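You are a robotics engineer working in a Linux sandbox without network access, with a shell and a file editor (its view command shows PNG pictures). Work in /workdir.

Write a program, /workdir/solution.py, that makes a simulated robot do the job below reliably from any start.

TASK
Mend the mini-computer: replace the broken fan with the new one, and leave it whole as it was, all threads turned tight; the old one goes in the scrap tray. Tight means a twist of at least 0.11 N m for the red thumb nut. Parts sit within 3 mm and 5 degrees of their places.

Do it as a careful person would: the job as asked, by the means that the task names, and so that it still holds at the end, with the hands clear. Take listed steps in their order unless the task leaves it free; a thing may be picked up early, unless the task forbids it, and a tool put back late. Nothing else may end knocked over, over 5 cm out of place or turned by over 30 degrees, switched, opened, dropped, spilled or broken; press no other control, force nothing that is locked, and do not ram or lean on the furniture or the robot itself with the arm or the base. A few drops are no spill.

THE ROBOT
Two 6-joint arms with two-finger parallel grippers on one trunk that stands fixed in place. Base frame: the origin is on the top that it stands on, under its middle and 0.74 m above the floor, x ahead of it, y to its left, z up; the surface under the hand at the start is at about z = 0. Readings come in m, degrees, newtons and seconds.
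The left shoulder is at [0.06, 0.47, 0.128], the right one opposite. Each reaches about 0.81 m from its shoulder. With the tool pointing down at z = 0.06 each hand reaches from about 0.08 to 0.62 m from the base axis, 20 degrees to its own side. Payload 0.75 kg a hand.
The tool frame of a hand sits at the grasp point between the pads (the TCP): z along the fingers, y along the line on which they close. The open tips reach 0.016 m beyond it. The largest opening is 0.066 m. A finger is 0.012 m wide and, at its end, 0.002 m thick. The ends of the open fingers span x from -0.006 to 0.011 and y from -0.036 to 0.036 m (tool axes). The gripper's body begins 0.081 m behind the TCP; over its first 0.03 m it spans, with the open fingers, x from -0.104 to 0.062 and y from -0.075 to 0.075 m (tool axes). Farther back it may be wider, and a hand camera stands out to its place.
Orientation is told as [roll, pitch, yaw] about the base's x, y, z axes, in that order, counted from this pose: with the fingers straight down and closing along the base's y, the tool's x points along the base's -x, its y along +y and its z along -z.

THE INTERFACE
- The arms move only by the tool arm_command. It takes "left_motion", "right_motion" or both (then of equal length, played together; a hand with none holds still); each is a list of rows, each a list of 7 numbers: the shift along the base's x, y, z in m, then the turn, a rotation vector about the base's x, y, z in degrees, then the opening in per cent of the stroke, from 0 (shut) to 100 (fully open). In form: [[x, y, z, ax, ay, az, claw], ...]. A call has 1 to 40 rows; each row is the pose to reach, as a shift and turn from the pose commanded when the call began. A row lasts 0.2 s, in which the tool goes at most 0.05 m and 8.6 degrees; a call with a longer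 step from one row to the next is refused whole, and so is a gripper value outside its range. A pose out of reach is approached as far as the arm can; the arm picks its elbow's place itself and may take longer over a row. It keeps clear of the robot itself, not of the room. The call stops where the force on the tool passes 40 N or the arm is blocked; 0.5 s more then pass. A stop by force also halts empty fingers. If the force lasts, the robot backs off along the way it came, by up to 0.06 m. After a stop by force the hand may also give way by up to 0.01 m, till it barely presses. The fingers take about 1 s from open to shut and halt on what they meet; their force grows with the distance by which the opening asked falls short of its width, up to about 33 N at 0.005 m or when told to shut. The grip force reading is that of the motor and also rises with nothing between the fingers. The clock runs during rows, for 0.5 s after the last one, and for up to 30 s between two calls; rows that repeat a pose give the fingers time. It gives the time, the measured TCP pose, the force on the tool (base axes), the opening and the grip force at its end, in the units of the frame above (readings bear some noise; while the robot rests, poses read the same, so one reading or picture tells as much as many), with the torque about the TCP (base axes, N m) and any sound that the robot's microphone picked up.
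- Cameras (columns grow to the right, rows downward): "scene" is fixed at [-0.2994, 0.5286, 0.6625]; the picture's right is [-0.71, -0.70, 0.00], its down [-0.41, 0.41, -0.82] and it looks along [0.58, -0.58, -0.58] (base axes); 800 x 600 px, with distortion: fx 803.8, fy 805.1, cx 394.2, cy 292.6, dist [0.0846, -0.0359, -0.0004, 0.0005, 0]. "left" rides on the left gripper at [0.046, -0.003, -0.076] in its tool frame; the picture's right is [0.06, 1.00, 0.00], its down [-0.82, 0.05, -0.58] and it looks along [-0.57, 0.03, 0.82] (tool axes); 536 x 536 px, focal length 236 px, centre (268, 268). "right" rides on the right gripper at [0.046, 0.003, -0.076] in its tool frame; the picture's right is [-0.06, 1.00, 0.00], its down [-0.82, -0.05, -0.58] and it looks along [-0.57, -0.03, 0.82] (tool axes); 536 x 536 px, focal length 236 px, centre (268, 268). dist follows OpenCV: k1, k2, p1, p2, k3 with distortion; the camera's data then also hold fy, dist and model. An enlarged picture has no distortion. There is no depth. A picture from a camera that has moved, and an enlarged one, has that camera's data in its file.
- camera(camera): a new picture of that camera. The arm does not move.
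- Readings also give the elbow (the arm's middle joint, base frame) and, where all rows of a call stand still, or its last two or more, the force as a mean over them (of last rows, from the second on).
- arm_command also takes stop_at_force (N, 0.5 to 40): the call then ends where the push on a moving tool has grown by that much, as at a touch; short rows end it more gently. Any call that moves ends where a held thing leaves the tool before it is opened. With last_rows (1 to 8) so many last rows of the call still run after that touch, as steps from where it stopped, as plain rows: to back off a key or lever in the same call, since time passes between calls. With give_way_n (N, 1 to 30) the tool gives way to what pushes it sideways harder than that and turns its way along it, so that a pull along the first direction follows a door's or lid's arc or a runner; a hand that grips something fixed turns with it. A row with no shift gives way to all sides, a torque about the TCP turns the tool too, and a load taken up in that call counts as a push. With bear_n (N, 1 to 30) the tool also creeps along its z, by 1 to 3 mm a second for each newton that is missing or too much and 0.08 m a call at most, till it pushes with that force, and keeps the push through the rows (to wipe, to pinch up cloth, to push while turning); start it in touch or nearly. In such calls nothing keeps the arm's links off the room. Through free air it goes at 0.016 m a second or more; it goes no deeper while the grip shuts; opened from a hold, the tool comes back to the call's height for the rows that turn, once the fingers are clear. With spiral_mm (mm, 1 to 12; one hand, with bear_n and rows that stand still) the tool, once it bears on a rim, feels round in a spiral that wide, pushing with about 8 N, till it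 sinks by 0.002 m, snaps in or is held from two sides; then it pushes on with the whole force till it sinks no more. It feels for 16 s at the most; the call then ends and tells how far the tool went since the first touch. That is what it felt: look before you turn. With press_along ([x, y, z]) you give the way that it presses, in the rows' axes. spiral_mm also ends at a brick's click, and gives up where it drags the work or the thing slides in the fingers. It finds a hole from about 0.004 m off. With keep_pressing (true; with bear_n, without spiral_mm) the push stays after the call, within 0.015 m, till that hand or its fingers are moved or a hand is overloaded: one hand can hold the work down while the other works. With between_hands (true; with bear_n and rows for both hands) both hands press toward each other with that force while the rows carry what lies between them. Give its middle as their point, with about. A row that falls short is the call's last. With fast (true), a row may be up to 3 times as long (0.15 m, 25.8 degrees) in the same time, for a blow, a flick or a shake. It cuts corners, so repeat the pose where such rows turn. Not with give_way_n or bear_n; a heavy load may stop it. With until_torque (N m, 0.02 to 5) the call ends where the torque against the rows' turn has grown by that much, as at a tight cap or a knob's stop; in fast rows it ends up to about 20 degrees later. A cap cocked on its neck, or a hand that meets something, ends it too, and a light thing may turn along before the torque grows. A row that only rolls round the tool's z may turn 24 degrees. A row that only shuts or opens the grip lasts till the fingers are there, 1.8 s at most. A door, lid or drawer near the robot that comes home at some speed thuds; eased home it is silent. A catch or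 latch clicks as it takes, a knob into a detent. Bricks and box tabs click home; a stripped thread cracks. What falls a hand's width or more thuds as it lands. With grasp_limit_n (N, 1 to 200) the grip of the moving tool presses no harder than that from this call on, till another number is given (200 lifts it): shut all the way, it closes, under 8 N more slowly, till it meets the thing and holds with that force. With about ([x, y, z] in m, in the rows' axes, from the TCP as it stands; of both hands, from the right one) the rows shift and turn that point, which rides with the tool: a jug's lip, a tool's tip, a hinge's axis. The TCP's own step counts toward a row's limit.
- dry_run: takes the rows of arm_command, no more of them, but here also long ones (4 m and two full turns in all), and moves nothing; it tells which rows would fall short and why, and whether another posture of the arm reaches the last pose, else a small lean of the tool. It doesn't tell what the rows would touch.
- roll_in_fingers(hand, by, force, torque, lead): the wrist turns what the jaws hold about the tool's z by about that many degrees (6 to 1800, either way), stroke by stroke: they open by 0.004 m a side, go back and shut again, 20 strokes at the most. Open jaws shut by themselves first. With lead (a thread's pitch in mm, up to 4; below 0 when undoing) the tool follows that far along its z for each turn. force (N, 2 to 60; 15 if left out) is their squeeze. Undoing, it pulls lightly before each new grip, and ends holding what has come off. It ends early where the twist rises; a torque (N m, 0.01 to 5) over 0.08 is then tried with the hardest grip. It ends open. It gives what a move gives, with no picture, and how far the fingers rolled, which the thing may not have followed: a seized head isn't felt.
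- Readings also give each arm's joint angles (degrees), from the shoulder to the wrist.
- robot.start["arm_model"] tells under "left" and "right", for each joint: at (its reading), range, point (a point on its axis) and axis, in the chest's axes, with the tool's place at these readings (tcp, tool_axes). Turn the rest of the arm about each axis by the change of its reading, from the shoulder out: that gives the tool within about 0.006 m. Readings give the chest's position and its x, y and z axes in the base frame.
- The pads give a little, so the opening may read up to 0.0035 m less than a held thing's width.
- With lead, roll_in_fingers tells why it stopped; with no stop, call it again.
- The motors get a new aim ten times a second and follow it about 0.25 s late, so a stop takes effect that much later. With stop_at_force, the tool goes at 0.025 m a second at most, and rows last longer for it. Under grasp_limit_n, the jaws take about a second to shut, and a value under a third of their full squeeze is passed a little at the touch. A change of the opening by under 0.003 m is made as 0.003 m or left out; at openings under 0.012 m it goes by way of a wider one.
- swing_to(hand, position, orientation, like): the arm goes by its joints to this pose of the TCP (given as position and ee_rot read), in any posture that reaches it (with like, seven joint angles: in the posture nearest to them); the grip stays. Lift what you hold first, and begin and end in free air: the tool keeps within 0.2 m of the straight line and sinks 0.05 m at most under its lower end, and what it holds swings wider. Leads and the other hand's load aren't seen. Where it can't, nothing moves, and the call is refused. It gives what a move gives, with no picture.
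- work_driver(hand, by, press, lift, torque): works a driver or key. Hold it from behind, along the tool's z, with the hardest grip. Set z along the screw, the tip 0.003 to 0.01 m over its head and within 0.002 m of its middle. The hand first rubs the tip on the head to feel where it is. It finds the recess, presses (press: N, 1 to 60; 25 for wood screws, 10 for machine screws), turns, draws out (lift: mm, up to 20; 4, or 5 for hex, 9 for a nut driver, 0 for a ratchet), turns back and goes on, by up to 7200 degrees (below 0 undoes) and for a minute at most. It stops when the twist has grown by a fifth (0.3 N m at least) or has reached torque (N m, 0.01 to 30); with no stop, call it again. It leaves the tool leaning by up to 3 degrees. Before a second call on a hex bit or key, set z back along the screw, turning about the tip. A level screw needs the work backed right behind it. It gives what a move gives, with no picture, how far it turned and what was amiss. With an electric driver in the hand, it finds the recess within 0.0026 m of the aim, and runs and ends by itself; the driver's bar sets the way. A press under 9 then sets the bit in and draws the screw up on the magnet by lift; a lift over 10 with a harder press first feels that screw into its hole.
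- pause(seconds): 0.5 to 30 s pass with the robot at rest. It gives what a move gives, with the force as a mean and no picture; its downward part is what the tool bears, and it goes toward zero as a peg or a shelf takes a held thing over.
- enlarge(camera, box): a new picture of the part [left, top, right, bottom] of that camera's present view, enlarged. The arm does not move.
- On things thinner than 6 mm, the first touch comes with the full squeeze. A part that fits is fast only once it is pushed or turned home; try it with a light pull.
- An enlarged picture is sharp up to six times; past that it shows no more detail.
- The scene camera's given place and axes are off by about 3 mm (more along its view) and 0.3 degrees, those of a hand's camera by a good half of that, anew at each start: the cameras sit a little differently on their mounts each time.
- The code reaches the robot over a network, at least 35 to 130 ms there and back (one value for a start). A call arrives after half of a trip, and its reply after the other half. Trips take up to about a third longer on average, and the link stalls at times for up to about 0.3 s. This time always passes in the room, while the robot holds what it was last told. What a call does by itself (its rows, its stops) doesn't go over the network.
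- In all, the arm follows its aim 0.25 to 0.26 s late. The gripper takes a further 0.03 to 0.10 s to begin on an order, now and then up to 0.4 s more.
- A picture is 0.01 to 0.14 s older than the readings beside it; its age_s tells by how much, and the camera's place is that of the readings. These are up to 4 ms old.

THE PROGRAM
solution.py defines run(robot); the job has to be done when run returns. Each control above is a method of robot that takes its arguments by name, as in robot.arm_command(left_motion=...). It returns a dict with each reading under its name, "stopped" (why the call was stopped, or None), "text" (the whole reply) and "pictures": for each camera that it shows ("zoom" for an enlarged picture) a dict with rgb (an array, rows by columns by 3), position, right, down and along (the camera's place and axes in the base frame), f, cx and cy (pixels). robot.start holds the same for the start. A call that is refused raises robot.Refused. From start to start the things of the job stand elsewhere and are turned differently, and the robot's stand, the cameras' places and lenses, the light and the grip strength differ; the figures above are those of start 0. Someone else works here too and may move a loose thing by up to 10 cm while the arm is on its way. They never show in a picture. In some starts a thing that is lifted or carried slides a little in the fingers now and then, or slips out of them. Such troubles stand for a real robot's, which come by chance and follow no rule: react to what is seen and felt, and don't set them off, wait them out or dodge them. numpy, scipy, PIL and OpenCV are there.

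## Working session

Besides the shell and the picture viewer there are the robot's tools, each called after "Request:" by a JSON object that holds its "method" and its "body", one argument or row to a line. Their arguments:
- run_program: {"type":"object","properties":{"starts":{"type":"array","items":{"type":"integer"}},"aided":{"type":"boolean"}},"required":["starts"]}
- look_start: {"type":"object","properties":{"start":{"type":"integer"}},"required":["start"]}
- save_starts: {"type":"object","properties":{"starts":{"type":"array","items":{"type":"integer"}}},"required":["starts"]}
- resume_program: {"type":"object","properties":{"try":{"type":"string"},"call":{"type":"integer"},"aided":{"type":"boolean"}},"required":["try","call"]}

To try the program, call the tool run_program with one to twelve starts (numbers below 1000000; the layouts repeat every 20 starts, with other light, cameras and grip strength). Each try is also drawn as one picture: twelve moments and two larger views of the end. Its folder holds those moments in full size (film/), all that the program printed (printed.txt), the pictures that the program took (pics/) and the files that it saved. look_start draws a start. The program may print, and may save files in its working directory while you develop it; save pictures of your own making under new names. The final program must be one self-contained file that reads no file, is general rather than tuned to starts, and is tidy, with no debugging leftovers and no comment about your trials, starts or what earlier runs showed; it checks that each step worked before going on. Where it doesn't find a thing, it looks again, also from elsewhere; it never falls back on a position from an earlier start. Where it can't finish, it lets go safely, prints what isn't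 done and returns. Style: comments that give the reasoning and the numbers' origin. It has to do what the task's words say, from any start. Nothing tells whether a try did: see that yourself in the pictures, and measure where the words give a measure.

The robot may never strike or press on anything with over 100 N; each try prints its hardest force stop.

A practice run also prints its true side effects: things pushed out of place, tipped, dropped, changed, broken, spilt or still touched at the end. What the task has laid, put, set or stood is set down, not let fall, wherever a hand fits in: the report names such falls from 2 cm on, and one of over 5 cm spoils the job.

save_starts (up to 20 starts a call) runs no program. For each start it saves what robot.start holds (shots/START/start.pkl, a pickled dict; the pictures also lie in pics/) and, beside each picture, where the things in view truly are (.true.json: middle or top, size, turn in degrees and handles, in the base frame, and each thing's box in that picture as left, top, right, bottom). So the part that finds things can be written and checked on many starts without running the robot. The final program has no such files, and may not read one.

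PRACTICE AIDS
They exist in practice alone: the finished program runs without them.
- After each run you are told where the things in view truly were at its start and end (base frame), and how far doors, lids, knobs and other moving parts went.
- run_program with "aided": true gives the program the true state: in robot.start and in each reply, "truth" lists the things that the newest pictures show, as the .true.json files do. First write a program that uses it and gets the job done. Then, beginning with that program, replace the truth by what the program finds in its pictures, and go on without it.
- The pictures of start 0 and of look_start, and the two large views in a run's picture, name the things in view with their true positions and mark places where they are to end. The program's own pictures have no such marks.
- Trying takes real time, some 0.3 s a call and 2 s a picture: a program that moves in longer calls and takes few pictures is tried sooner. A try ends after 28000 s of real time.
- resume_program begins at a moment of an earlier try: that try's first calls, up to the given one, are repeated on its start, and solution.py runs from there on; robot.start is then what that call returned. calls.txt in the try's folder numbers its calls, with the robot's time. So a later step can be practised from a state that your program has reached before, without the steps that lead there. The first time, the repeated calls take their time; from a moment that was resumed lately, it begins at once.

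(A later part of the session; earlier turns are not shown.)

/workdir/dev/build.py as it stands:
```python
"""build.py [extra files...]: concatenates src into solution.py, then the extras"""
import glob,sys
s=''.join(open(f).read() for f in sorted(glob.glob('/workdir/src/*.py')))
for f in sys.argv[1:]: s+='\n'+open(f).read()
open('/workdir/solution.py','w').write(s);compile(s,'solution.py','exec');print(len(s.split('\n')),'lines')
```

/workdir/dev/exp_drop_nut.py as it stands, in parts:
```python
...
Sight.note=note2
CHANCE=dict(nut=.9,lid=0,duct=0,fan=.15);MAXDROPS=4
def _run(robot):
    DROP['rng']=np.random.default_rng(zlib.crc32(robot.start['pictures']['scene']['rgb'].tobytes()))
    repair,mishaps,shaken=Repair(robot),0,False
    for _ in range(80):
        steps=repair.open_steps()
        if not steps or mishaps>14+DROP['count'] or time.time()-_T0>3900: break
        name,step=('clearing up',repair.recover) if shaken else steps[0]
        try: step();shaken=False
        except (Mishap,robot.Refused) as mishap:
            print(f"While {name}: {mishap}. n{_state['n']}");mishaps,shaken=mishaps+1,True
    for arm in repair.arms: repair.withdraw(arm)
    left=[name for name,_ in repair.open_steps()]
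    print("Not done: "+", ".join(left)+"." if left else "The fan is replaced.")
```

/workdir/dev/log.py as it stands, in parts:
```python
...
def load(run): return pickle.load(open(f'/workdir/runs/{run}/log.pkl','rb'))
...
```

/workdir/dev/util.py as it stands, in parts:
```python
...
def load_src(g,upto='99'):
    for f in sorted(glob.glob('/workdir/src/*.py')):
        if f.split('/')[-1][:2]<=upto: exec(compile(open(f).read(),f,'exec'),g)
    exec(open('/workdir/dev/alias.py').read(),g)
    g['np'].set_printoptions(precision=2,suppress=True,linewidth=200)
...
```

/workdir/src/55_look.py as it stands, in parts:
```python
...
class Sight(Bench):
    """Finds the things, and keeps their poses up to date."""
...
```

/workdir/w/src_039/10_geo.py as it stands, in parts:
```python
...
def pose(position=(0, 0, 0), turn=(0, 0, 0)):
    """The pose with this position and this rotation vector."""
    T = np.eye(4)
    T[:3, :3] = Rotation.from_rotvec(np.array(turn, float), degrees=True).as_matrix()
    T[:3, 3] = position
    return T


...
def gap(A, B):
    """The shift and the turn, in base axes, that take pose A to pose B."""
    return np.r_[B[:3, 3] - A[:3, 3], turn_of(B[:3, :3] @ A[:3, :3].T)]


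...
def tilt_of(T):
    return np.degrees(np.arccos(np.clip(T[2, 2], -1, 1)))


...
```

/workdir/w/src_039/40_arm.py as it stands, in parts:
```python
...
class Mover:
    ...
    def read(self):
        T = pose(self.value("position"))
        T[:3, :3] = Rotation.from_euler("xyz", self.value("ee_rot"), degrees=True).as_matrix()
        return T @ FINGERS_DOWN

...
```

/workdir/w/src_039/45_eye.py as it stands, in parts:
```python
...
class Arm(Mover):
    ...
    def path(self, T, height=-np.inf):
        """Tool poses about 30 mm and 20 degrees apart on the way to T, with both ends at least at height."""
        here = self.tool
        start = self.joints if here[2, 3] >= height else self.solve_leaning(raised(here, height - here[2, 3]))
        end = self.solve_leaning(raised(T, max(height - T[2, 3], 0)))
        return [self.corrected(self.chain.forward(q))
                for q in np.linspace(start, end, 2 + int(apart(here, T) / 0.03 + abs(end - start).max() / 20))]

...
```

```bash
cd /workdir; export OMP_NUM_THREADS=1 OPENBLAS_NUM_THREADS=1; python3 - <<'EOF'
s=open('dev/exp_drop_nut.py').read()
s=s.replace("CHANCE=dict(nut=.9,lid=0,duct=0,fan=.15);MAXDROPS=4","""_sv2=Sight.survey
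def survey3(self):
    for nut in self.nuts:
        if nut.lost and DROP['count']>DROP.get('shifted',0) and not nut.on:
            DROP['shifted']=DROP['count']
            if DROP['rng'].random()<.4:
                # pretend that it was let go 0.2 m from where it was, as if it had rolled
                a=DROP['rng'].uniform(0,2*np.pi);T=pose((.2*np.cos(a),.2*np.sin(a),0))@nut.pose
                T[0,3]=np.clip(T[0,3],.15,.45);nut.local=T;print('SHIFTED belief to',np.round(T[:2,3]*1e3),'n%d'%_state['n'])
    _sv2(self)
Sight.survey=survey3
CHANCE=dict(nut=.8,lid=.1,duct=.1,fan=.1);MAXDROPS=3""")
s=s.replace("time.time()-_T0>3900","time.time()-_T0>4500")
open('dev/exp_drop_nut.py','w').write(s)
EOF
python3 dev/build.py dev/hook.py dev/exp_drop_nut.py
```

```text
2303 lines
```

Request:
{"method": "run_program", "body": {
  "starts": [454,462,463,464,465,466,467,468,469,470],
  "aided": true
}}

```text
start 454: the program ran to its end; ended at 1259 s after 933 calls; force stops 0; side effects: none; picture: runs/040_start454/film.png
truly, at the start (base frame, m): mini-computer middle [0.25, 0.075, 0.027], turned -24.0 degrees; air duct middle [0.25, 0.075, 0.041], turned -24.0 degrees; computer lid middle [0.25, 0.075, 0.051], turned -23.0 degrees; new fan middle [0.147, -0.116, 0.006], turned -122.0 degrees; red thumb nut middle [0.174, 0.045, 0.052], turned -24.0 degrees; red thumb nut middle [0.326, 0.105, 0.052], turned -24.0 degrees; broken fan middle [0.25, 0.075, 0.03], turned -24.0 degrees; scrap tray top [0.305, -0.115, 0.004], turned -70.0 degrees; scrap tray middle [0.305, -0.115, 0.013], turned -70.0 degrees; hard drive middle [0.355, -0.234, 0.058], turned -90.0 degrees; hard drive middle [0.355, -0.278, 0.058], turned -90.0 degrees; repair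 leaflet middle [0.612, 0.181, 0.133], turned -99.0 degrees; server fan middle [0.455, -0.253, 0.048], turned -90.0 degrees; hard drive middle [0.355, -0.322, 0.058], turned -90.0 degrees; controller card middle [0.261, -0.3, 0.037], turned -90.0 degrees; drive holder middle [0.367, -0.3, 0.012], turned -90.0 degrees
truly, at the end (base frame, m): mini-computer middle [0.247, 0.08, 0.027], turned -25.0 degrees; air duct middle [0.247, 0.079, 0.041], turned -25.0 degrees; computer lid middle [0.248, 0.08, 0.051], turned -24.0 degrees; new fan middle [0.247, 0.08, 0.03], turned -25.0 degrees; red thumb nut middle [0.17, 0.051, 0.052], turned -95.0 degrees; red thumb nut middle [0.324, 0.108, 0.052], turned -53.0 degrees; broken fan middle [0.303, -0.116, 0.01], turned 21.0 degrees; scrap tray top [0.305, -0.115, 0.004], turned -70.0 degrees; hard drive middle [0.355, -0.366, 0.058], turned -90.0 degrees; hard drive middle [0.355, -0.322, 0.058], turned -90.0 degrees; controller card middle [0.261, -0.3, 0.037], turned -90.0 degrees; hard drive middle [0.355, -0.278, 0.058], turned -90.0 degrees; drive comb middle [0.25, -0.475, 0.008], turned -90.0 degrees; server frame middle [0.38, -0.505, 0.068], turned -90.0 degrees; dust screen middle [0.455, -0.347, 0.056], turned -90.0 degrees; hard drive middle [0.355, -0.234, 0.058], turned -90.0 degrees
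DROP thumb nut at [327. 105.  69.] n138
While taking off the first nut: the thumb nut slipped out of the fingers. n139
NOTED thumb nut c[331. 108.  59.] tilt 1 on None askew True | true [([174, 45, 52], -22.0, 0), ([325, 108, 57], -23.0, 0)] n156
DROP thumb nut at [151.  69.  81.] n738
While tightening the second nut: the thumb nut slipped out of the fingers. n739
NOTED thumb nut c[148.  64.   7.] tilt 5 on None askew False | true [([149, 74, 7], -110.0, 0), ([324, 109, 52], -52.0, 0)] n756
The fan is replaced.
real 1831 s, fits 553 s

start 462: the program ran to its end; ended at 1639 s after 1115 calls; force stops 0; side effects: none; picture: runs/040_start462/film.png
truly, at the start (base frame, m): mini-computer middle [0.345, 0.019, 0.027], turned -68.0 degrees; air duct middle [0.345, 0.019, 0.041], turned -68.0 degrees; computer lid middle [0.345, 0.019, 0.051], turned -68.0 degrees; new fan middle [0.312, -0.158, 0.006], turned -97.0 degrees; red thumb nut middle [0.27, 0.05, 0.052], turned -68.0 degrees; red thumb nut middle [0.421, -0.013, 0.052], turned -68.0 degrees; broken fan middle [0.345, 0.019, 0.03], turned -68.0 degrees; scrap tray top [0.156, -0.14, 0.004], turned 60.0 degrees; hard drive middle [0.305, -0.334, 0.058], turned -90.0 degrees; scrap tray middle [0.156, -0.14, 0.013], turned 60.0 degrees; server fan middle [0.405, -0.353, 0.048], turned -90.0 degrees; hard drive middle [0.305, -0.378, 0.058], turned -90.0 degrees; repair leaflet middle [0.568, -0.062, 0.133], turned -94.0 degrees; hard drive middle [0.305, -0.422, 0.058], turned -90.0 degrees; controller card middle [0.211, -0.4, 0.037], turned -90.0 degrees; drive holder middle [0.318, -0.4, 0.012], turned -90.0 degrees
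truly, at the end (base frame, m): mini-computer middle [0.351, 0.015, 0.027], turned -71.0 degrees; air duct middle [0.351, 0.015, 0.041], turned -71.0 degrees; computer lid middle [0.351, 0.015, 0.051], turned -71.0 degrees; new fan middle [0.351, 0.015, 0.03], turned -161.0 degrees; red thumb nut middle [0.277, 0.05, 0.052], turned 58.0 degrees; red thumb nut middle [0.425, -0.021, 0.052], turned -104.0 degrees; broken fan middle [0.156, -0.138, 0.01], turned -30.0 degrees; scrap tray top [0.156, -0.139, 0.004], turned 60.0 degrees; hard drive middle [0.305, -0.422, 0.058], turned -90.0 degrees; hard drive middle [0.305, -0.466, 0.058], turned -90.0 degrees; hard drive middle [0.305, -0.378, 0.058], turned -90.0 degrees; hard drive middle [0.305, -0.334, 0.058], turned -90.0 degrees; dust screen middle [0.405, -0.447, 0.056], turned -90.0 degrees; controller card middle [0.211, -0.4, 0.037], turned -90.0 degrees; server fan middle [0.405, -0.353, 0.048], turned -90.0 degrees; drive holder middle [0.318, -0.4, 0.012], turned -90.0 degrees
DROP thumb nut at [358. 192.  69.] n167
While taking off the first nut: the thumb nut slipped out of the fingers. n168
SHIFTED belief to [335.  -7.] n171
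NOTED thumb nut c[363. 193.  56.] tilt 2 on None askew True | true [([207, 258, 52], -69.0, 0), ([357, 191, 57], -74.0, 0)] n199
DROP thumb nut at [208. 261. 133.] n361
While taking off the second nut: the thumb nut slipped out of the fingers. n362
NOTED thumb nut c[188. 216.  10.] tilt 89 on None askew True | true [([185, 218, 8], 174.0, 90), ([341, 79, 7], -118.0, 0)] n385
NOTED thumb nut c[143.  15.  11.] tilt 3 on None askew False | true [([141, 17, 7], -141.0, 0), ([341, 79, 7], -118.0, 0)] n434
DROP thumb nut at [344.  78.  13.] n728
While tightening the first nut: the thumb nut slipped out of the fingers. n729
NOTED thumb nut c[350.  80.   1.] tilt 2 on None askew False | true [([141, 17, 7], -141.0, 0), ([344, 79, 7], -121.0, 0)] n747
The fan is replaced.
real 2687 s, fits 968 s

start 463: the program ran to its end; ended at 1495 s after 990 calls; force stops 0; side effects: none; picture: runs/040_start463/film.png
truly, at the start (base frame, m): mini-computer middle [0.41, 0.174, 0.027], turned -42.0 degrees; air duct middle [0.41, 0.174, 0.041], turned -42.0 degrees; computer lid middle [0.41, 0.174, 0.051], turned -42.0 degrees; new fan middle [0.249, 0.113, 0.006], turned 17.0 degrees; red thumb nut middle [0.328, 0.169, 0.052], turned -42.0 degrees; red thumb nut middle [0.492, 0.179, 0.052], turned -42.0 degrees; broken fan middle [0.41, 0.174, 0.03], turned -42.0 degrees; scrap tray top [0.339, -0.113, 0.004], turned 31.0 degrees; scrap tray middle [0.339, -0.113, 0.013], turned 31.0 degrees; hard drive middle [0.355, -0.234, 0.058], turned -90.0 degrees; hard drive middle [0.355, -0.278, 0.058], turned -90.0 degrees; server fan middle [0.455, -0.253, 0.048], turned -90.0 degrees; hard drive middle [0.355, -0.322, 0.058], turned -90.0 degrees; controller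 card middle [0.261, -0.3, 0.037], turned -90.0 degrees; drive holder middle [0.368, -0.3, 0.012], turned -90.0 degrees; repair leaflet middle [0.633, 0.028, 0.133], turned -90.0 degrees
truly, at the end (base frame, m): mini-computer middle [0.407, 0.177, 0.027], turned -43.0 degrees; air duct middle [0.408, 0.176, 0.041], turned -43.0 degrees; computer lid middle [0.407, 0.177, 0.051], turned -43.0 degrees; new fan middle [0.407, 0.177, 0.03], turned 47.0 degrees; red thumb nut middle [0.325, 0.174, 0.052], turned 123.0 degrees; red thumb nut middle [0.489, 0.18, 0.052], turned -57.0 degrees; broken fan middle [0.34, -0.101, 0.01], turned -58.0 degrees; scrap tray top [0.34, -0.113, 0.004], turned 31.0 degrees; hard drive middle [0.355, -0.366, 0.058], turned -90.0 degrees; hard drive middle [0.355, -0.322, 0.058], turned -90.0 degrees; controller card middle [0.261, -0.3, 0.037], turned -90.0 degrees; drive comb middle [0.25, -0.475, 0.008], turned -90.0 degrees; hard drive middle [0.355, -0.278, 0.058], turned -90.0 degrees; server frame middle [0.38, -0.505, 0.068], turned -90.0 degrees; dust screen middle [0.455, -0.347, 0.056], turned -90.0 degrees; hard drive middle [0.355, -0.234, 0.058], turned -90.0 degrees
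DROP thumb nut at [330. 176.  65.] n258
While taking off the second nut: the thumb nut slipped out of the fingers. n259
SHIFTED belief to [221.   8.] n262
NOTED thumb nut c[333. 179.  58.] tilt 4 on None askew True | true [([327, 170, 57], -30.0, 0), ([510, 317, 7], -2.0, 0)] n294
DROP lid at [358. 285.  84.] n352
While taking off the lid: the lid slipped out of the fingers. n353
NOTED lid c[346. 291.  33.] tilt 19 on None askew True | true [([343, 287, 32], -42.0, 20)] n376
DROP thumb nut at [274. 210.  79.] n821
While tightening the second nut: the thumb nut slipped out of the fingers. n822
NOTED thumb nut c[277. 207.   4.] tilt 2 on None askew False | true [([274, 201, 7], -78.0, 0), ([491, 181, 52], -56.0, 0)] n839
The fan is replaced.
real 2505 s, fits 965 s

start 464: the program ran to its end; ended at 2884 s after 1450 calls; force stops 0; side effects: none; picture: runs/040_start464/film.png
truly, at the start (base frame, m): mini-computer middle [0.191, -0.054, 0.027], turned -111.0 degrees; air duct middle [0.191, -0.054, 0.041], turned -111.0 degrees; computer lid middle [0.191, -0.054, 0.051], turned -111.0 degrees; new fan middle [0.296, -0.205, 0.006], turned 66.0 degrees; red thumb nut middle [0.158, 0.021, 0.052], turned -111.0 degrees; red thumb nut middle [0.225, -0.129, 0.052], turned -111.0 degrees; broken fan middle [0.191, -0.054, 0.03], turned -111.0 degrees; scrap tray top [0.38, -0.023, 0.004], turned -35.0 degrees; hard drive middle [0.355, -0.334, 0.058], turned -90.0 degrees; hard drive middle [0.355, -0.378, 0.058], turned -90.0 degrees; scrap tray middle [0.38, -0.023, 0.013], turned -35.0 degrees; server fan middle [0.455, -0.353, 0.048], turned -90.0 degrees; hard drive middle [0.355, -0.422, 0.058], turned -90.0 degrees; controller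 card middle [0.261, -0.4, 0.037], turned -90.0 degrees; drive holder middle [0.368, -0.4, 0.012], turned -90.0 degrees; hard drive middle [0.355, -0.466, 0.058], turned -90.0 degrees
truly, at the end (base frame, m): mini-computer middle [0.192, -0.056, 0.027], turned -112.0 degrees; air duct middle [0.188, -0.055, 0.042], turned -112.0 degrees; computer lid middle [0.277, 0.195, 0.009], turned -113.0 degrees; new fan middle [0.192, -0.056, 0.03], turned 68.0 degrees; red thumb nut middle [0.151, 0.076, 0.007], turned -150.0 degrees; red thumb nut middle [0.154, -0.129, 0.007], turned 103.0 degrees; broken fan middle [0.379, -0.023, 0.01], turned -126.0 degrees; scrap tray top [0.38, -0.023, 0.004], turned -35.0 degrees; hard drive middle [0.355, -0.422, 0.058], turned -90.0 degrees; hard drive middle [0.355, -0.466, 0.058], turned -90.0 degrees; hard drive middle [0.355, -0.378, 0.058], turned -90.0 degrees; controller card middle [0.261, -0.4, 0.037], turned -90.0 degrees; hard drive middle [0.355, -0.334, 0.058], turned -90.0 degrees; dust screen middle [0.455, -0.447, 0.056], turned -90.0 degrees; drive holder middle [0.368, -0.4, 0.012], turned -90.0 degrees; server fan middle [0.455, -0.353, 0.048], turned -90.0 degrees
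0. -132.   70.] n336
While taking off the second nut: the thumb nut slipped out of the fingers. n337
NOTED thumb nut c[ 160. -111.    8.] tilt 2 on None askew False | true [([151, 76, 7], -150.0, 0), ([154, -129, 7], 103.0, 0)] n355
DROP air duct at [190. -56.  51.] n529
While fitting the air duct: the air duct slipped out of the fingers. n530
NOTED air duct c[186. -54.  43.] tilt 4 on case askew False | true [([188, -55, 42], -113.0, 5)] n546
While fitting the lid: the lid doesn't lie in its place. n583
NOTED lid c[190. -57.  55.] tilt 4 on None askew True | true [([192, -57, 56], -112.0, 4)] n598
While fitting the lid: the lid doesn't lie in its place. n679
NOTED lid c[190. -58.  54.] tilt 4 on None askew True | true [([191, -56, 56], -112.0, 4)] n700
While fitting the lid: the air duct doesn't lie in its place. n743
NOTED air duct c[187. -57.  43.] tilt 5 on case askew False | true [([188, -55, 42], -113.0, 5)] n756
While fitting the lid: the air duct doesn't lie in its place. n760
NOTED air duct c[186. -56.  43.] tilt 5 on case askew False | true [([188, -55, 42], -113.0, 5)] n774
While fitting the lid: the lid doesn't lie in its place. n821
NOTED lid c[190. -57.  55.] tilt 4 on None askew True | true [([192, -57, 56], -112.0, 4)] n848
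While fitting the lid: the lid lies where the fingers don't fit. n866
NOTED lid c[190. -58.  54.] tilt 4 on None askew True | true [([192, -57, 56], -112.0, 4)] n887
While fitting the lid: the lid doesn't lie in its place. n965
NOTED lid c[191. -58.  55.] tilt 5 on None askew True | true [([192, -57, 56], -112.0, 4)] n992
While fitting the lid: the lid doesn't lie in its place. n1077
NOTED lid c[191. -58.  56.] tilt 4 on None askew True | true [([192, -58, 56], -112.0, 4)] n1092
While fitting the lid: the lid doesn't lie in its place. n1172
NOTED lid c[191. -58.  55.] tilt 4 on None askew True | true [([192, -58, 56], -112.0, 4)] n1194
While fitting the lid: the lid doesn't lie in its place. n1269
NOTED lid c[191. -57.  54.] tilt 4 on None askew True | true [([192, -56, 56], -112.0, 4)] n1291
While fitting the lid: the lid doesn't lie in its place. n1376
NOTED lid c[190. -58.  56.] tilt 4 on None askew True | true [([192, -57, 56], -112.0, 4)] n1394
While fitting the lid: the air duct doesn't lie in its place. n1435
NOTED air duct c[188. -55.  42.] tilt 5 on case askew False | true [([188, -55, 42], -112.0, 5)] n1448
Not done: fitting the lid, tightening the first nut, tightening the second nut.
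real 4551 s, fits 2048 s

start 465: the program ran to its end; ended at 2064 s after 1234 calls; force stops 0; side effects: none; picture: runs/040_start465/film.png
truly, at the start (base frame, m): mini-computer middle [0.245, 0.173, 0.027], turned -89.0 degrees; air duct middle [0.245, 0.173, 0.041], turned -89.0 degrees; computer lid middle [0.245, 0.173, 0.051], turned -89.0 degrees; new fan middle [0.38, 0.227, 0.006], turned -65.0 degrees; red thumb nut middle [0.186, 0.23, 0.052], turned -89.0 degrees; red thumb nut middle [0.304, 0.116, 0.052], turned -89.0 degrees; broken fan middle [0.245, 0.173, 0.03], turned -89.0 degrees; scrap tray top [0.187, -0.014, 0.004], turned 42.0 degrees; server frame middle [0.33, -0.405, 0.068], turned -90.0 degrees; vented panel middle [0.399, -0.615, 0.064], turned -90.0 degrees; front panel middle [0.362, -0.615, 0.064], turned -90.0 degrees; panel holder middle [0.418, -0.615, 0.014], turned -90.0 degrees; server leaflet middle [0.594, -0.345, 0.133], turned -90.0 degrees; hard drive middle [0.305, -0.266, 0.058], turned -90.0 degrees; dust screen middle [0.405, -0.247, 0.056], turned -90.0 degrees; drive comb middle [0.2, -0.375, 0.008], turned -90.0 degrees
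truly, at the end (base frame, m): mini-computer middle [0.242, 0.18, 0.027], turned -90.0 degrees; air duct middle [0.242, 0.179, 0.041], turned -90.0 degrees; computer lid middle [0.243, 0.179, 0.051], turned -89.0 degrees; new fan middle [0.242, 0.18, 0.03], turned -180.0 degrees; red thumb nut middle [0.184, 0.237, 0.052], turned -170.0 degrees; red thumb nut middle [0.301, 0.122, 0.052], turned 123.0 degrees; broken fan middle [0.184, -0.016, 0.01], turned 131.0 degrees; scrap tray top [0.187, -0.014, 0.004], turned 42.0 degrees; server frame middle [0.33, -0.405, 0.068], turned -90.0 degrees; hard drive middle [0.305, -0.266, 0.058], turned -90.0 degrees; drive comb middle [0.2, -0.375, 0.008], turned -90.0 degrees; hard drive middle [0.305, -0.222, 0.058], turned -90.0 degrees; front panel middle [0.362, -0.615, 0.064], turned -90.0 degrees; dust screen middle [0.405, -0.247, 0.056], turned -90.0 degrees; vented panel middle [0.399, -0.615, 0.064], turned -90.0 degrees; hard drive middle [0.305, -0.178, 0.058], turned -90.0 degrees
DROP thumb nut at [304. 123.  71.] n157
While taking off the first nut: the thumb nut slipped out of the fingers. n158
NOTED thumb nut c[307. 124.  56.] tilt 2 on None askew True | true [([186, 231, 52], -89.0, 0), ([304, 117, 57], -69.0, 0)] n178
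DROP thumb nut at [104. 231.  72.] n351
While taking off the second nut: the thumb nut slipped out of the fingers. n352
SHIFTED belief to [157. 424.] n355
NOTED thumb nut c[-33. 175.   3.] tilt 91 on None askew True | true [([-31, 170, 8], 110.0, 90)] n372
While taking off the second nut: the left arm fell short of a pose. n415
NOTED thumb nut c[ -9. 189.   5.] tilt 1 on None askew False | true [([-17, 171, 7], -23.0, 0)] n471
While scrapping the broken fan: the broken fan slipped out of the fingers. n551
NOTED broken fan c[217. 130.  34.] tilt 45 on None askew True | true [([219, 125, 33], -89.0, 45)] n578
DROP new fan at [323. 167.  73.] n635
While fitting the new fan: the new fan slipped out of the fingers. n636
NOTED new fan c[396. 162.   7.] tilt 179 on None askew True | true [([398, 151, 6], -172.0, 180)] n652
NOTED new fan c[399. 373.  24.] tilt 89 on None askew True | true [([399, 374, 25], 0.0, 90)] n704
NOTED new fan c[404. 476.   5.] tilt 0 on None askew False | true [([407, 478, 6], -45.0, 0)] n749
The fan is replaced.
real 3558 s, fits 1395 s

start 466: the program ran to its end; ended at 1482 s after 1029 calls; force stops 0; side effects: none; picture: runs/040_start466/film.png
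truly, at the start (base frame, m): mini-computer middle [0.33, 0.088, 0.027], turned -100.0 degrees; air duct middle [0.33, 0.088, 0.041], turned -100.0 degrees; computer lid middle [0.33, 0.088, 0.051], turned -100.0 degrees; new fan middle [0.222, -0.07, 0.006], turned 21.0 degrees; red thumb nut middle [0.283, 0.155, 0.052], turned -100.0 degrees; red thumb nut middle [0.376, 0.021, 0.052], turned -100.0 degrees; broken fan middle [0.33, 0.088, 0.03], turned -100.0 degrees; scrap tray top [0.377, -0.108, 0.004], turned -98.0 degrees; scrap tray middle [0.377, -0.108, 0.013], turned -98.0 degrees; hard drive middle [0.355, -0.234, 0.058], turned -90.0 degrees; hard drive middle [0.355, -0.278, 0.058], turned -90.0 degrees; server fan middle [0.455, -0.253, 0.048], turned -90.0 degrees; repair leaflet middle [0.624, 0.169, 0.133], turned -94.0 degrees; hard drive middle [0.355, -0.322, 0.058], turned -90.0 degrees; controller card middle [0.261, -0.3, 0.037], turned -90.0 degrees; drive holder middle [0.367, -0.3, 0.012], turned -90.0 degrees
truly, at the end (base frame, m): mini-computer middle [0.325, 0.092, 0.027], turned -102.0 degrees; air duct middle [0.325, 0.091, 0.041], turned -102.0 degrees; computer lid middle [0.325, 0.091, 0.051], turned -102.0 degrees; new fan middle [0.325, 0.092, 0.03], turned 78.0 degrees; red thumb nut middle [0.28, 0.161, 0.052], turned 82.0 degrees; red thumb nut middle [0.369, 0.023, 0.052], turned 172.0 degrees; broken fan middle [0.376, -0.111, 0.01], turned 82.0 degrees; scrap tray top [0.377, -0.108, 0.004], turned -98.0 degrees; hard drive middle [0.355, -0.366, 0.058], turned -90.0 degrees; hard drive middle [0.355, -0.322, 0.058], turned -90.0 degrees; controller card middle [0.261, -0.3, 0.037], turned -90.0 degrees; hard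 drive middle [0.355, -0.278, 0.058], turned -90.0 degrees; drive comb middle [0.25, -0.475, 0.008], turned -90.0 degrees; server frame middle [0.38, -0.505, 0.068], turned -90.0 degrees; dust screen middle [0.455, -0.347, 0.056], turned -90.0 degrees; hard drive middle [0.355, -0.234, 0.058], turned -90.0 degrees
DROP thumb nut at [277. 153.  62.] n137
While taking off the first nut: the thumb nut slipped out of the fingers. n138
NOTED thumb nut c[278. 152.  55.] tilt 2 on None askew True | true [([282, 156, 57], -96.0, 0), ([376, 22, 52], -100.0, 0)] n155
DROP thumb nut at [371.  21.  74.] n310
While taking off the second nut: the thumb nut slipped out of the fingers. n311
NOTED thumb nut c[355.  13.  53.] tilt 90 on None askew True | true [([202, 166, 7], -98.0, 0), ([362, 16, 53], -85.0, 90)] n331
NOTED thumb nut c[325. 261.   4.] tilt 2 on None askew False | true [([202, 166, 7], -98.0, 0), ([330, 264, 7], -169.0, 0)] n378
DROP air duct at [324.  88.  60.] n432
While taking off the air duct: the air duct slipped out of the fingers. n433
NOTED air duct c[323.  91.  45.] tilt 5 on None askew True | true [([330, 92, 43], -96.0, 5)] n449
While scrapping the broken fan: the broken fan slipped out of the fingers. n509
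NOTED broken fan c[207.  49.   9.] tilt 1 on None askew False | true [([213, 50, 6], -121.0, 0)] n526
The fan is replaced.
real 2394 s, fits 861 s

start 467: the program ran to its end; ended at 1783 s after 1281 calls; force stops 0; side effects: none; picture: runs/040_start467/film.png
truly, at the start (base frame, m): mini-computer middle [0.392, 0.151, 0.027], turned -82.0 degrees; air duct middle [0.392, 0.151, 0.041], turned -82.0 degrees; computer lid middle [0.392, 0.151, 0.051], turned -82.0 degrees; new fan middle [0.22, 0.07, 0.006], turned -144.0 degrees; red thumb nut middle [0.326, 0.2, 0.052], turned -82.0 degrees; red thumb nut middle [0.458, 0.102, 0.052], turned -82.0 degrees; broken fan middle [0.392, 0.151, 0.03], turned -82.0 degrees; scrap tray top [0.286, -0.106, 0.004], turned 31.0 degrees; scrap tray middle [0.286, -0.106, 0.013], turned 31.0 degrees; hard drive middle [0.355, -0.234, 0.058], turned -90.0 degrees; hard drive middle [0.355, -0.278, 0.058], turned -90.0 degrees; controller card middle [0.261, -0.3, 0.037], turned -90.0 degrees; server fan middle [0.455, -0.253, 0.048], turned -90.0 degrees; hard drive middle [0.355, -0.322, 0.058], turned -90.0 degrees; drive holder middle [0.368, -0.3, 0.012], turned -90.0 degrees; hard drive middle [0.355, -0.366, 0.058], turned -90.0 degrees
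truly, at the end (base frame, m): mini-computer middle [0.385, 0.158, 0.027], turned -80.0 degrees; air duct middle [0.385, 0.158, 0.041], turned -80.0 degrees; computer lid middle [0.385, 0.159, 0.051], turned -80.0 degrees; new fan middle [0.385, 0.158, 0.03], turned -170.0 degrees; red thumb nut middle [0.318, 0.205, 0.052], turned 152.0 degrees; red thumb nut middle [0.452, 0.111, 0.052], turned -84.0 degrees; broken fan middle [0.282, -0.107, 0.01], turned 31.0 degrees; scrap tray top [0.282, -0.108, 0.004], turned 31.0 degrees; hard drive middle [0.355, -0.366, 0.058], turned -90.0 degrees; hard drive middle [0.355, -0.322, 0.058], turned -90.0 degrees; controller card middle [0.261, -0.3, 0.037], turned -90.0 degrees; hard drive middle [0.355, -0.278, 0.058], turned -90.0 degrees; drive comb middle [0.25, -0.475, 0.008], turned -90.0 degrees; server frame middle [0.38, -0.505, 0.068], turned -90.0 degrees; dust screen middle [0.455, -0.347, 0.056], turned -90.0 degrees; hard drive middle [0.355, -0.234, 0.058], turned -90.0 degrees
DROP thumb nut at [460. 105.  67.] n133
While taking off the first nut: the thumb nut slipped out of the fingers. n134
SHIFTED belief to [450. 270.] n137
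NOTED thumb nut c[459. 104.  55.] tilt 0 on None askew True | true [([326, 200, 52], -82.0, 0), ([458, 103, 57], -77.0, 0)] n162
While fitting the new fan: the new fan slipped out of the fingers. n506
NOTED new fan c[391. 157.  32.] tilt 0 on case askew False | true [([387, 154, 31], -171.0, 0)] n523
DROP thumb nut at [248. 167.  69.] n706
While tightening the first nut: the thumb nut slipped out of the fingers. n707
NOTED thumb nut c[245. 171.  15.] tilt 2 on None askew True | true [([242, 236, 7], -153.0, 0), ([241, 162, 7], -83.0, 0)] n723
DROP thumb nut at [247. 238.  50.] n981
While tightening the second nut: the thumb nut slipped out of the fingers. n982
NOTED thumb nut c[221. 195.   6.] tilt 89 on None askew True | true [([217, 191, 8], -94.0, 90), ([455, 111, 52], -83.0, 0)] n999
NOTED thumb nut c[218. 197.   6.] tilt 89 on None askew True | true [([211, 192, 8], 83.0, 90), ([455, 111, 52], -83.0, 0)] n1044
NOTED thumb nut c[223. 197.  11.] tilt 1 on None askew False | true [([215, 192, 7], -55.0, 0), ([455, 111, 52], -83.0, 0)] n1089
The fan is replaced.
real 2820 s, fits 998 s

start 468: the program ran to its end; ended at 1642 s after 1073 calls; force stops 0; side effects: none; picture: runs/040_start468/film.png
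truly, at the start (base frame, m): mini-computer middle [0.206, 0.099, 0.027], turned -94.0 degrees; air duct middle [0.206, 0.099, 0.041], turned -94.0 degrees; computer lid middle [0.206, 0.099, 0.051], turned -94.0 degrees; new fan middle [0.167, -0.115, 0.006], turned 160.0 degrees; red thumb nut middle [0.152, 0.16, 0.052], turned -94.0 degrees; red thumb nut middle [0.26, 0.037, 0.052], turned -94.0 degrees; broken fan middle [0.206, 0.099, 0.03], turned -94.0 degrees; scrap tray top [0.29, -0.205, 0.004], turned -23.0 degrees; scrap tray middle [0.29, -0.205, 0.013], turned -23.0 degrees; repair leaflet middle [0.568, -0.074, 0.133], turned -83.0 degrees; hard drive middle [0.305, -0.384, 0.058], turned -90.0 degrees; server fan middle [0.405, -0.403, 0.048], turned -90.0 degrees; hard drive middle [0.305, -0.428, 0.058], turned -90.0 degrees
truly, at the end (base frame, m): mini-computer middle [0.204, 0.102, 0.027], turned -94.0 degrees; air duct middle [0.204, 0.102, 0.041], turned -94.0 degrees; computer lid middle [0.205, 0.102, 0.051], turned -94.0 degrees; new fan middle [0.204, 0.102, 0.03], turned 176.0 degrees; red thumb nut middle [0.15, 0.164, 0.052], turned 170.0 degrees; red thumb nut middle [0.258, 0.04, 0.052], turned -165.0 degrees; broken fan middle [0.291, -0.206, 0.01], turned -23.0 degrees; scrap tray top [0.29, -0.204, 0.004], turned -23.0 degrees; hard drive middle [0.305, -0.428, 0.058], turned -90.0 degrees; hard drive middle [0.305, -0.384, 0.058], turned -90.0 degrees; hard drive middle [0.305, -0.472, 0.058], turned -90.0 degrees; hard drive middle [0.305, -0.516, 0.058], turned -90.0 degrees; controller card middle [0.211, -0.45, 0.037], turned -90.0 degrees; server fan middle [0.405, -0.403, 0.048], turned -90.0 degrees; dust screen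 middle [0.405, -0.497, 0.056], turned -90.0 degrees; drive holder middle [0.318, -0.45, 0.012], turned -90.0 degrees
DROP thumb nut at [114. 159.  73.] n133
While taking off the first nut: the thumb nut slipped out of the fingers. n134
NOTED thumb nut c[111. 152.   2.] tilt 3 on None askew False | true [([118, 156, 7], -96.0, 0), ([259, 37, 52], -94.0, 0)] n154
DROP thumb nut at [362.  95.  63.] n286
While taking off the second nut: the thumb nut slipped out of the fingers. n287
SHIFTED belief to [214. -40.] n290
NOTED thumb nut c[356.  96.   4.] tilt 2 on None askew False | true [([118, 156, 7], -96.0, 0), ([363, 94, 7], 178.0, 0)] n319
DROP thumb nut at [149. 165.  65.] n617
While tightening the first nut: the thumb nut slipped out of the fingers. n618
NOTED thumb nut c[145. 261.  10.] tilt 89 on None askew True | true [([148, 257, 8], 36.0, 90), ([363, 94, 7], 178.0, 0)] n635
NOTED thumb nut c[204. 271.  10.] tilt 91 on None askew True | true [([207, 271, 8], 91.0, 90), ([363, 94, 7], 178.0, 0)] n680
NOTED thumb nut c[212. 275.   6.] tilt 3 on None askew False | true [([215, 275, 7], 16.0, 0), ([363, 94, 7], 178.0, 0)] n728
The fan is replaced.
real 2735 s, fits 962 s

start 469: the program ran to its end; ended at 2162 s after 1355 calls; force stops 0; side effects: none; picture: runs/040_start469/film.png
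truly, at the start (base frame, m): mini-computer middle [0.304, 0.112, 0.027], turned -128.0 degrees; air duct middle [0.304, 0.112, 0.041], turned -128.0 degrees; computer lid middle [0.304, 0.112, 0.051], turned -128.0 degrees; new fan middle [0.423, -0.15, 0.006], turned -113.0 degrees; red thumb nut middle [0.294, 0.194, 0.052], turned -128.0 degrees; red thumb nut middle [0.314, 0.031, 0.052], turned -128.0 degrees; broken fan middle [0.304, 0.112, 0.03], turned -128.0 degrees; scrap tray top [0.244, -0.204, 0.004], turned 94.0 degrees; scrap tray middle [0.244, -0.204, 0.013], turned 94.0 degrees; repair leaflet middle [0.633, -0.075, 0.133], turned -89.0 degrees; hard drive middle [0.355, -0.334, 0.058], turned -90.0 degrees; server fan middle [0.455, -0.353, 0.048], turned -90.0 degrees; hard drive middle [0.355, -0.378, 0.058], turned -90.0 degrees; controller card middle [0.261, -0.4, 0.037], turned -90.0 degrees; hard drive middle [0.355, -0.422, 0.058], turned -90.0 degrees; drive holder middle [0.367, -0.4, 0.012], turned -90.0 degrees
truly, at the end (base frame, m): mini-computer middle [0.299, 0.118, 0.027], turned -128.0 degrees; air duct middle [0.299, 0.117, 0.041], turned -128.0 degrees; computer lid middle [0.299, 0.118, 0.051], turned -128.0 degrees; new fan middle [0.299, 0.118, 0.03], turned -38.0 degrees; red thumb nut middle [0.289, 0.199, 0.052], turned -75.0 degrees; red thumb nut middle [0.309, 0.036, 0.052], turned 83.0 degrees; broken fan middle [0.245, -0.204, 0.01], turned 94.0 degrees; scrap tray top [0.245, -0.203, 0.004], turned 94.0 degrees; hard drive middle [0.355, -0.422, 0.058], turned -90.0 degrees; hard drive middle [0.355, -0.466, 0.058], turned -90.0 degrees; hard drive middle [0.355, -0.378, 0.058], turned -90.0 degrees;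 controller card middle [0.261, -0.4, 0.037], turned -90.0 degrees; hard drive middle [0.355, -0.334, 0.058], turned -90.0 degrees; dust screen middle [0.455, -0.447, 0.056], turned -90.0 degrees; drive holder middle [0.367, -0.4, 0.012], turned -90.0 degrees; server fan middle [0.455, -0.353, 0.048], turned -90.0 degrees
DROP thumb nut at [314.  36.  72.] n274
While taking off the second nut: the thumb nut slipped out of the fingers. n275
NOTED thumb nut c[ 248. -101.    3.] tilt 84 on None askew True | true [([266, 281, 7], -168.0, 0), ([257, -100, 8], 130.0, 90)] n306
NOTED thumb nut c[245. -67.   2.] tilt 87 on None askew True | true [([266, 281, 7], -168.0, 0), ([256, -65, 8], 107.0, 90)] n352
NOTED thumb nut c[126. 130.  10.] tilt 90 on None askew True | true [([266, 281, 7], -168.0, 0), ([128, 127, 8], 47.0, 90)] n398
NOTED thumb nut c[134. 133.   4.] tilt 2 on None askew False | true [([266, 281, 7], -168.0, 0), ([131, 124, 7], -17.0, 0)] n450
DROP thumb nut at [267. 283.  36.] n761
While tightening the first nut: the thumb nut slipped out of the fingers. n762
NOTED thumb nut c[269. 283.  17.] tilt 1 on None askew True | true [([270, 281, 7], -158.0, 0), ([131, 124, 7], -17.0, 0)] n779
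DROP thumb nut at [206.  75.  82.] n1008
While tightening the second nut: the thumb nut slipped out of the fingers. n1009
NOTED thumb nut c[134. 118.  11.] tilt 176 on None askew True | true [([289, 197, 52], -73.0, 0), ([132, 119, 7], 123.0, 180)] n1022
NOTED thumb nut c[116. 127.  12.] tilt 89 on None askew True | true [([289, 197, 52], -73.0, 0), ([114, 123, 8], -118.0, 90)] n1080
NOTED thumb nut c[109. 133.  11.] tilt 86 on None askew True | true [([289, 197, 52], -73.0, 0), ([108, 130, 8], -33.0, 90)] n1125
NOTED thumb nut c[112. 148.   9.] tilt 1 on None askew False | true [([289, 197, 52], -73.0, 0), ([107, 134, 7], 76.0, 0)] n1175
The fan is replaced.
real 3374 s, fits 1268 s

start 470: the program ran to its end; ended at 1850 s after 1207 calls; force stops 0; side effects: none; picture: runs/040_start470/film.png
truly, at the start (base frame, m): mini-computer middle [0.264, 0.093, 0.027], turned -174.0 degrees; air duct middle [0.264, 0.093, 0.041], turned -174.0 degrees; computer lid middle [0.264, 0.093, 0.051], turned -174.0 degrees; new fan middle [0.17, -0.137, 0.006], turned -142.0 degrees; red thumb nut middle [0.316, 0.156, 0.052], turned -174.0 degrees; red thumb nut middle [0.212, 0.029, 0.052], turned -174.0 degrees; broken fan middle [0.264, 0.093, 0.03], turned -174.0 degrees; scrap tray top [0.363, -0.058, 0.004], turned -84.0 degrees; scrap tray middle [0.363, -0.058, 0.013], turned -84.0 degrees; hard drive middle [0.355, -0.234, 0.058], turned -90.0 degrees; hard drive middle [0.355, -0.278, 0.058], turned -90.0 degrees; server fan middle [0.455, -0.253, 0.048], turned -90.0 degrees; hard drive middle [0.355, -0.322, 0.058], turned -90.0 degrees; controller card middle [0.261, -0.3, 0.037], turned -90.0 degrees; drive holder middle [0.368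, -0.3, 0.012], turned -90.0 degrees; repair leaflet middle [0.613, 0.164, 0.133], turned -98.0 degrees
truly, at the end (base frame, m): mini-computer middle [0.261, 0.098, 0.027], turned -175.0 degrees; air duct middle [0.26, 0.098, 0.041], turned -175.0 degrees; computer lid middle [0.26, 0.098, 0.051], turned -175.0 degrees; new fan middle [0.261, 0.098, 0.03], turned -85.0 degrees; red thumb nut middle [0.313, 0.161, 0.052], turned 95.0 degrees; red thumb nut middle [0.208, 0.035, 0.052], turned -30.0 degrees; broken fan middle [0.366, -0.037, 0.021], turned -134.0 degrees; scrap tray top [0.363, -0.058, 0.004], turned -84.0 degrees; hard drive middle [0.355, -0.366, 0.058], turned -90.0 degrees; hard drive middle [0.355, -0.322, 0.058], turned -90.0 degrees; controller card middle [0.261, -0.3, 0.037], turned -90.0 degrees; hard drive middle [0.355, -0.278, 0.058], turned -90.0 degrees; drive comb middle [0.25, -0.475, 0.008], turned -90.0 degrees; server frame middle [0.38, -0.505, 0.068], turned -90.0 degrees; dust screen middle [0.455, -0.347, 0.056], turned -90.0 degrees; hard drive middle [0.355, -0.234, 0.058], turned -90.0 degrees
DROP thumb nut at [320. 161.  62.] n140
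While taking off the first nut: the thumb nut slipped out of the fingers. n141
NOTED thumb nut c[259. 327.  16.] tilt 93 on None askew True | true [([269, 319, 8], -148.0, 90), ([213, 30, 52], -173.0, 0)] n169
NOTED thumb nut c[278. 331.  22.] tilt 93 on None askew True | true [([257, 325, 8], 129.0, 90), ([213, 30, 52], -173.0, 0)] n212
NOTED thumb nut c[309. 341.  18.] tilt 176 on None askew True | true [([302, 329, 7], 31.0, 0), ([213, 30, 52], -173.0, 0)] n259
DROP thumb nut at [100. 139.  41.] n435
While taking off the second nut: the thumb nut slipped out of the fingers. n436
NOTED thumb nut c[120. 145.   9.] tilt 89 on None askew True | true [([308, 336, 7], 43.0, 0), ([108, 129, 8], 49.0, 90)] n452
NOTED thumb nut c[106. 167.   9.] tilt 90 on None askew True | true [([308, 336, 7], 43.0, 0), ([93, 150, 8], -128.0, 90)] n501
NOTED thumb nut c[114. 177.   7.] tilt 1 on None askew False | true [([308, 336, 7], 43.0, 0), ([103, 158, 7], 32.0, 0)] n553
While scrapping the broken fan: the scrap tray isn't where it was. n638
DROP broken fan at [379. -14.  55.] n689
While scrapping the broken fan: the broken fan slipped out of the fingers. n690
NOTED broken fan c[366. -33.  22.] tilt 19 on scrap tray askew False | true [([366, -37, 21], -134.0, 19)] n707
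The fan is replaced.
real 3190 s, fits 1208 s
```

```bash
cd /workdir; export OMP_NUM_THREADS=1 OPENBLAS_NUM_THREADS=1; cat > w/seat.py <<'EOF'
import sys;sys.path.insert(0,'dev')
from util import *
load_src(globals(),'25')
R={}
for run in sorted(glob.glob('runs/03[5-9]_*')+glob.glob('runs/040_*')):
    try:L=pickle.load(open(run+'/log.pkl','rb'))
    except Exception: continue
    tr=None
    for i,e in enumerate(L):
        if e['kind']=='call' and e.get('truth'): tr=e['truth'];n=e['n']
        if e['kind']=='fit' and e['where'].endswith('check_seat'):
            d=gap(e['guess'],e['pose']);name=e['shape'][:-6]
            key={'DUCT':'duct','LID':'lid','NEW_FAN':'new fan'}.get(name,name)
            t=[t for t in tr if key in t['name'] and 'centre' in t];c=[t for t in tr if t['name']=='mini-computer']
            off=norm(np.array(t[0]['centre'][:2])-c[0]['centre'][:2])*1e3 if t and c else -1
            row=(norm(d[:2])*1e3,d[2]*1e3,tilt_of(e['pose']),d[5],e['match'],off,t[0]['tilt'] if t else -1,t[0]['centre'][2]*1e3 if t else -1)
            R.setdefault((name,'fetch' if 'fetch' in e['where'] else 'fit'),[]).append((run[5:],n,row))
for k,v in R.items():
    A=np.array([r for _,_,r in v]);good=(A[:,6]<=1)&(A[:,6]>=0)
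    print(k,len(v),'good',good.sum())
    print('   pct50/90/98/100 of |xy| |z| tilt |yaw|:',np.percentile(abs(A[good,:4]),[50,90,98,100],axis=0).T.round(1).tolist(),'match min',A[good,4].min().round(2))
    for run,n,r in v:
        if r[6]>1 or r[6]<0 or max(r[0]/3,abs(r[1])/3,r[2]/5,abs(r[3])/5)>.65: print('     ',run,n,np.array(r).round(1))
EOF
python3 w/seat.py; grep -n "TRAY" src/25_shapes.py
```

```text
('NEW_FAN', 'fit') 44 good 44
   pct50/90/98/100 of |xy| |z| tilt |yaw|: [[0.4, 0.5, 0.5, 0.5], [0.1, 0.3, 0.4, 0.4], [0.3, 0.6, 0.7, 0.9], [0.1, 0.2, 0.3, 0.3]] match min 0.84
('NEW_FAN', 'fetch') 48 good 48
   pct50/90/98/100 of |xy| |z| tilt |yaw|: [[0.2, 0.6, 1.0, 1.3], [0.3, 0.9, 1.5, 1.6], [0.5, 1.0, 1.3, 1.3], [0.0, 0.1, 0.2, 0.2]] match min 0.88
('DUCT', 'fit') 43 good 43
   pct50/90/98/100 of |xy| |z| tilt |yaw|: [[0.7, 0.9, 1.0, 1.0], [0.1, 0.3, 0.4, 0.5], [0.5, 0.8, 0.9, 0.9], [0.1, 0.4, 0.8, 1.1]] match min 0.81
('DUCT', 'fetch') 58 good 47
   pct50/90/98/100 of |xy| |z| tilt |yaw|: [[0.5, 0.7, 1.3, 1.4], [0.3, 0.8, 1.4, 1.4], [0.3, 0.4, 0.4, 0.5], [0.1, 0.2, 0.5, 1.1]] match min 0.92
      040_start464 550 [ 2.5  1.9  4.7 -0.9  1.   3.2  5.  42. ]
      040_start464 640 [ 2.8  1.8  4.8 -0.8  1.   3.2  5.  42. ]
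      040_start464 743 [ 3.3  1.8  4.6 -0.7  1.   3.2  5.  42. ]
      040_start464 760 [ 3.8  3.4  4.6 -0.6  1.   3.2  5.  42. ]
      040_start464 779 [ 2.6  1.7  4.9 -0.5  1.   3.2  5.  42. ]
      040_start464 928 [ 2.9  1.8  4.8 -0.7  1.   4.1  5.  42. ]
      040_start464 1036 [ 2.7  1.8  4.7  0.1  1.   4.1  5.  42. ]
      040_start464 1134 [ 2.8  1.7  4.7  0.1  1.   4.1  5.  42. ]
      040_start464 1237 [ 2.9  1.9  4.7  0.1  1.   4.   5.  42. ]
      040_start464 1336 [ 2.7  1.8  4.7  0.1  1.   4.1  5.  42. ]
      040_start464 1435 [ 3.6  1.4  4.8  0.2  1.   4.1  5.  42. ]
('LID', 'fit') 52 good 43
   pct50/90/98/100 of |xy| |z| tilt |yaw|: [[0.9, 1.6, 2.1, 2.3], [0.8, 1.1, 1.3, 1.3], [0.2, 0.5, 0.6, 0.9], [0.1, 0.3, 0.3, 0.4]] match min 0.91
      037_start343 569 [ 1.2  5.1  4.8  0.3  1.   2.   5.  57. ]
      037_start388 564 [ 2.3 -0.4  0.3  0.1  1.   1.4  0.  51. ]
      038_start445 645 [ 2.1 -0.7  0.3 -0.   1.   0.   0.  51. ]
      040_start464 583 [ 0.4  4.4  4.2 -0.   0.9  1.4  4.  56. ]
      040_start464 679 [ 0.3  4.3  4.1 -0.2  0.9  0.   4.  56. ]
      040_start464 821 [ 1.3  4.1  4.3 -0.   0.9  1.4  4.  56. ]
      040_start464 965 [ 1.1  4.3  4.3 -0.1  0.9  1.   4.  56. ]
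      040_start464 1077 [ 1.1  4.1  4.   0.   0.9  2.   4.  56. ]
      040_start464 1172 [ 1.5  4.7  4.3  0.   0.9  2.   4.  56. ]
      040_start464 1269 [ 0.2  4.4  3.9  0.1  1.   0.   4.  56. ]
      040_start464 1376 [ 0.7  4.1  3.9  0.   0.9  1.   4.  56. ]
191:TRAY_FLOOR, TRAY_SPACE = 4 * MM, np.array([57, 50, 40]) * MM
192:TRAY_SHAPE = Shape(rectangle((54.5, 47), 26, -REDDER, drop=21.5, corner=12), None,
```

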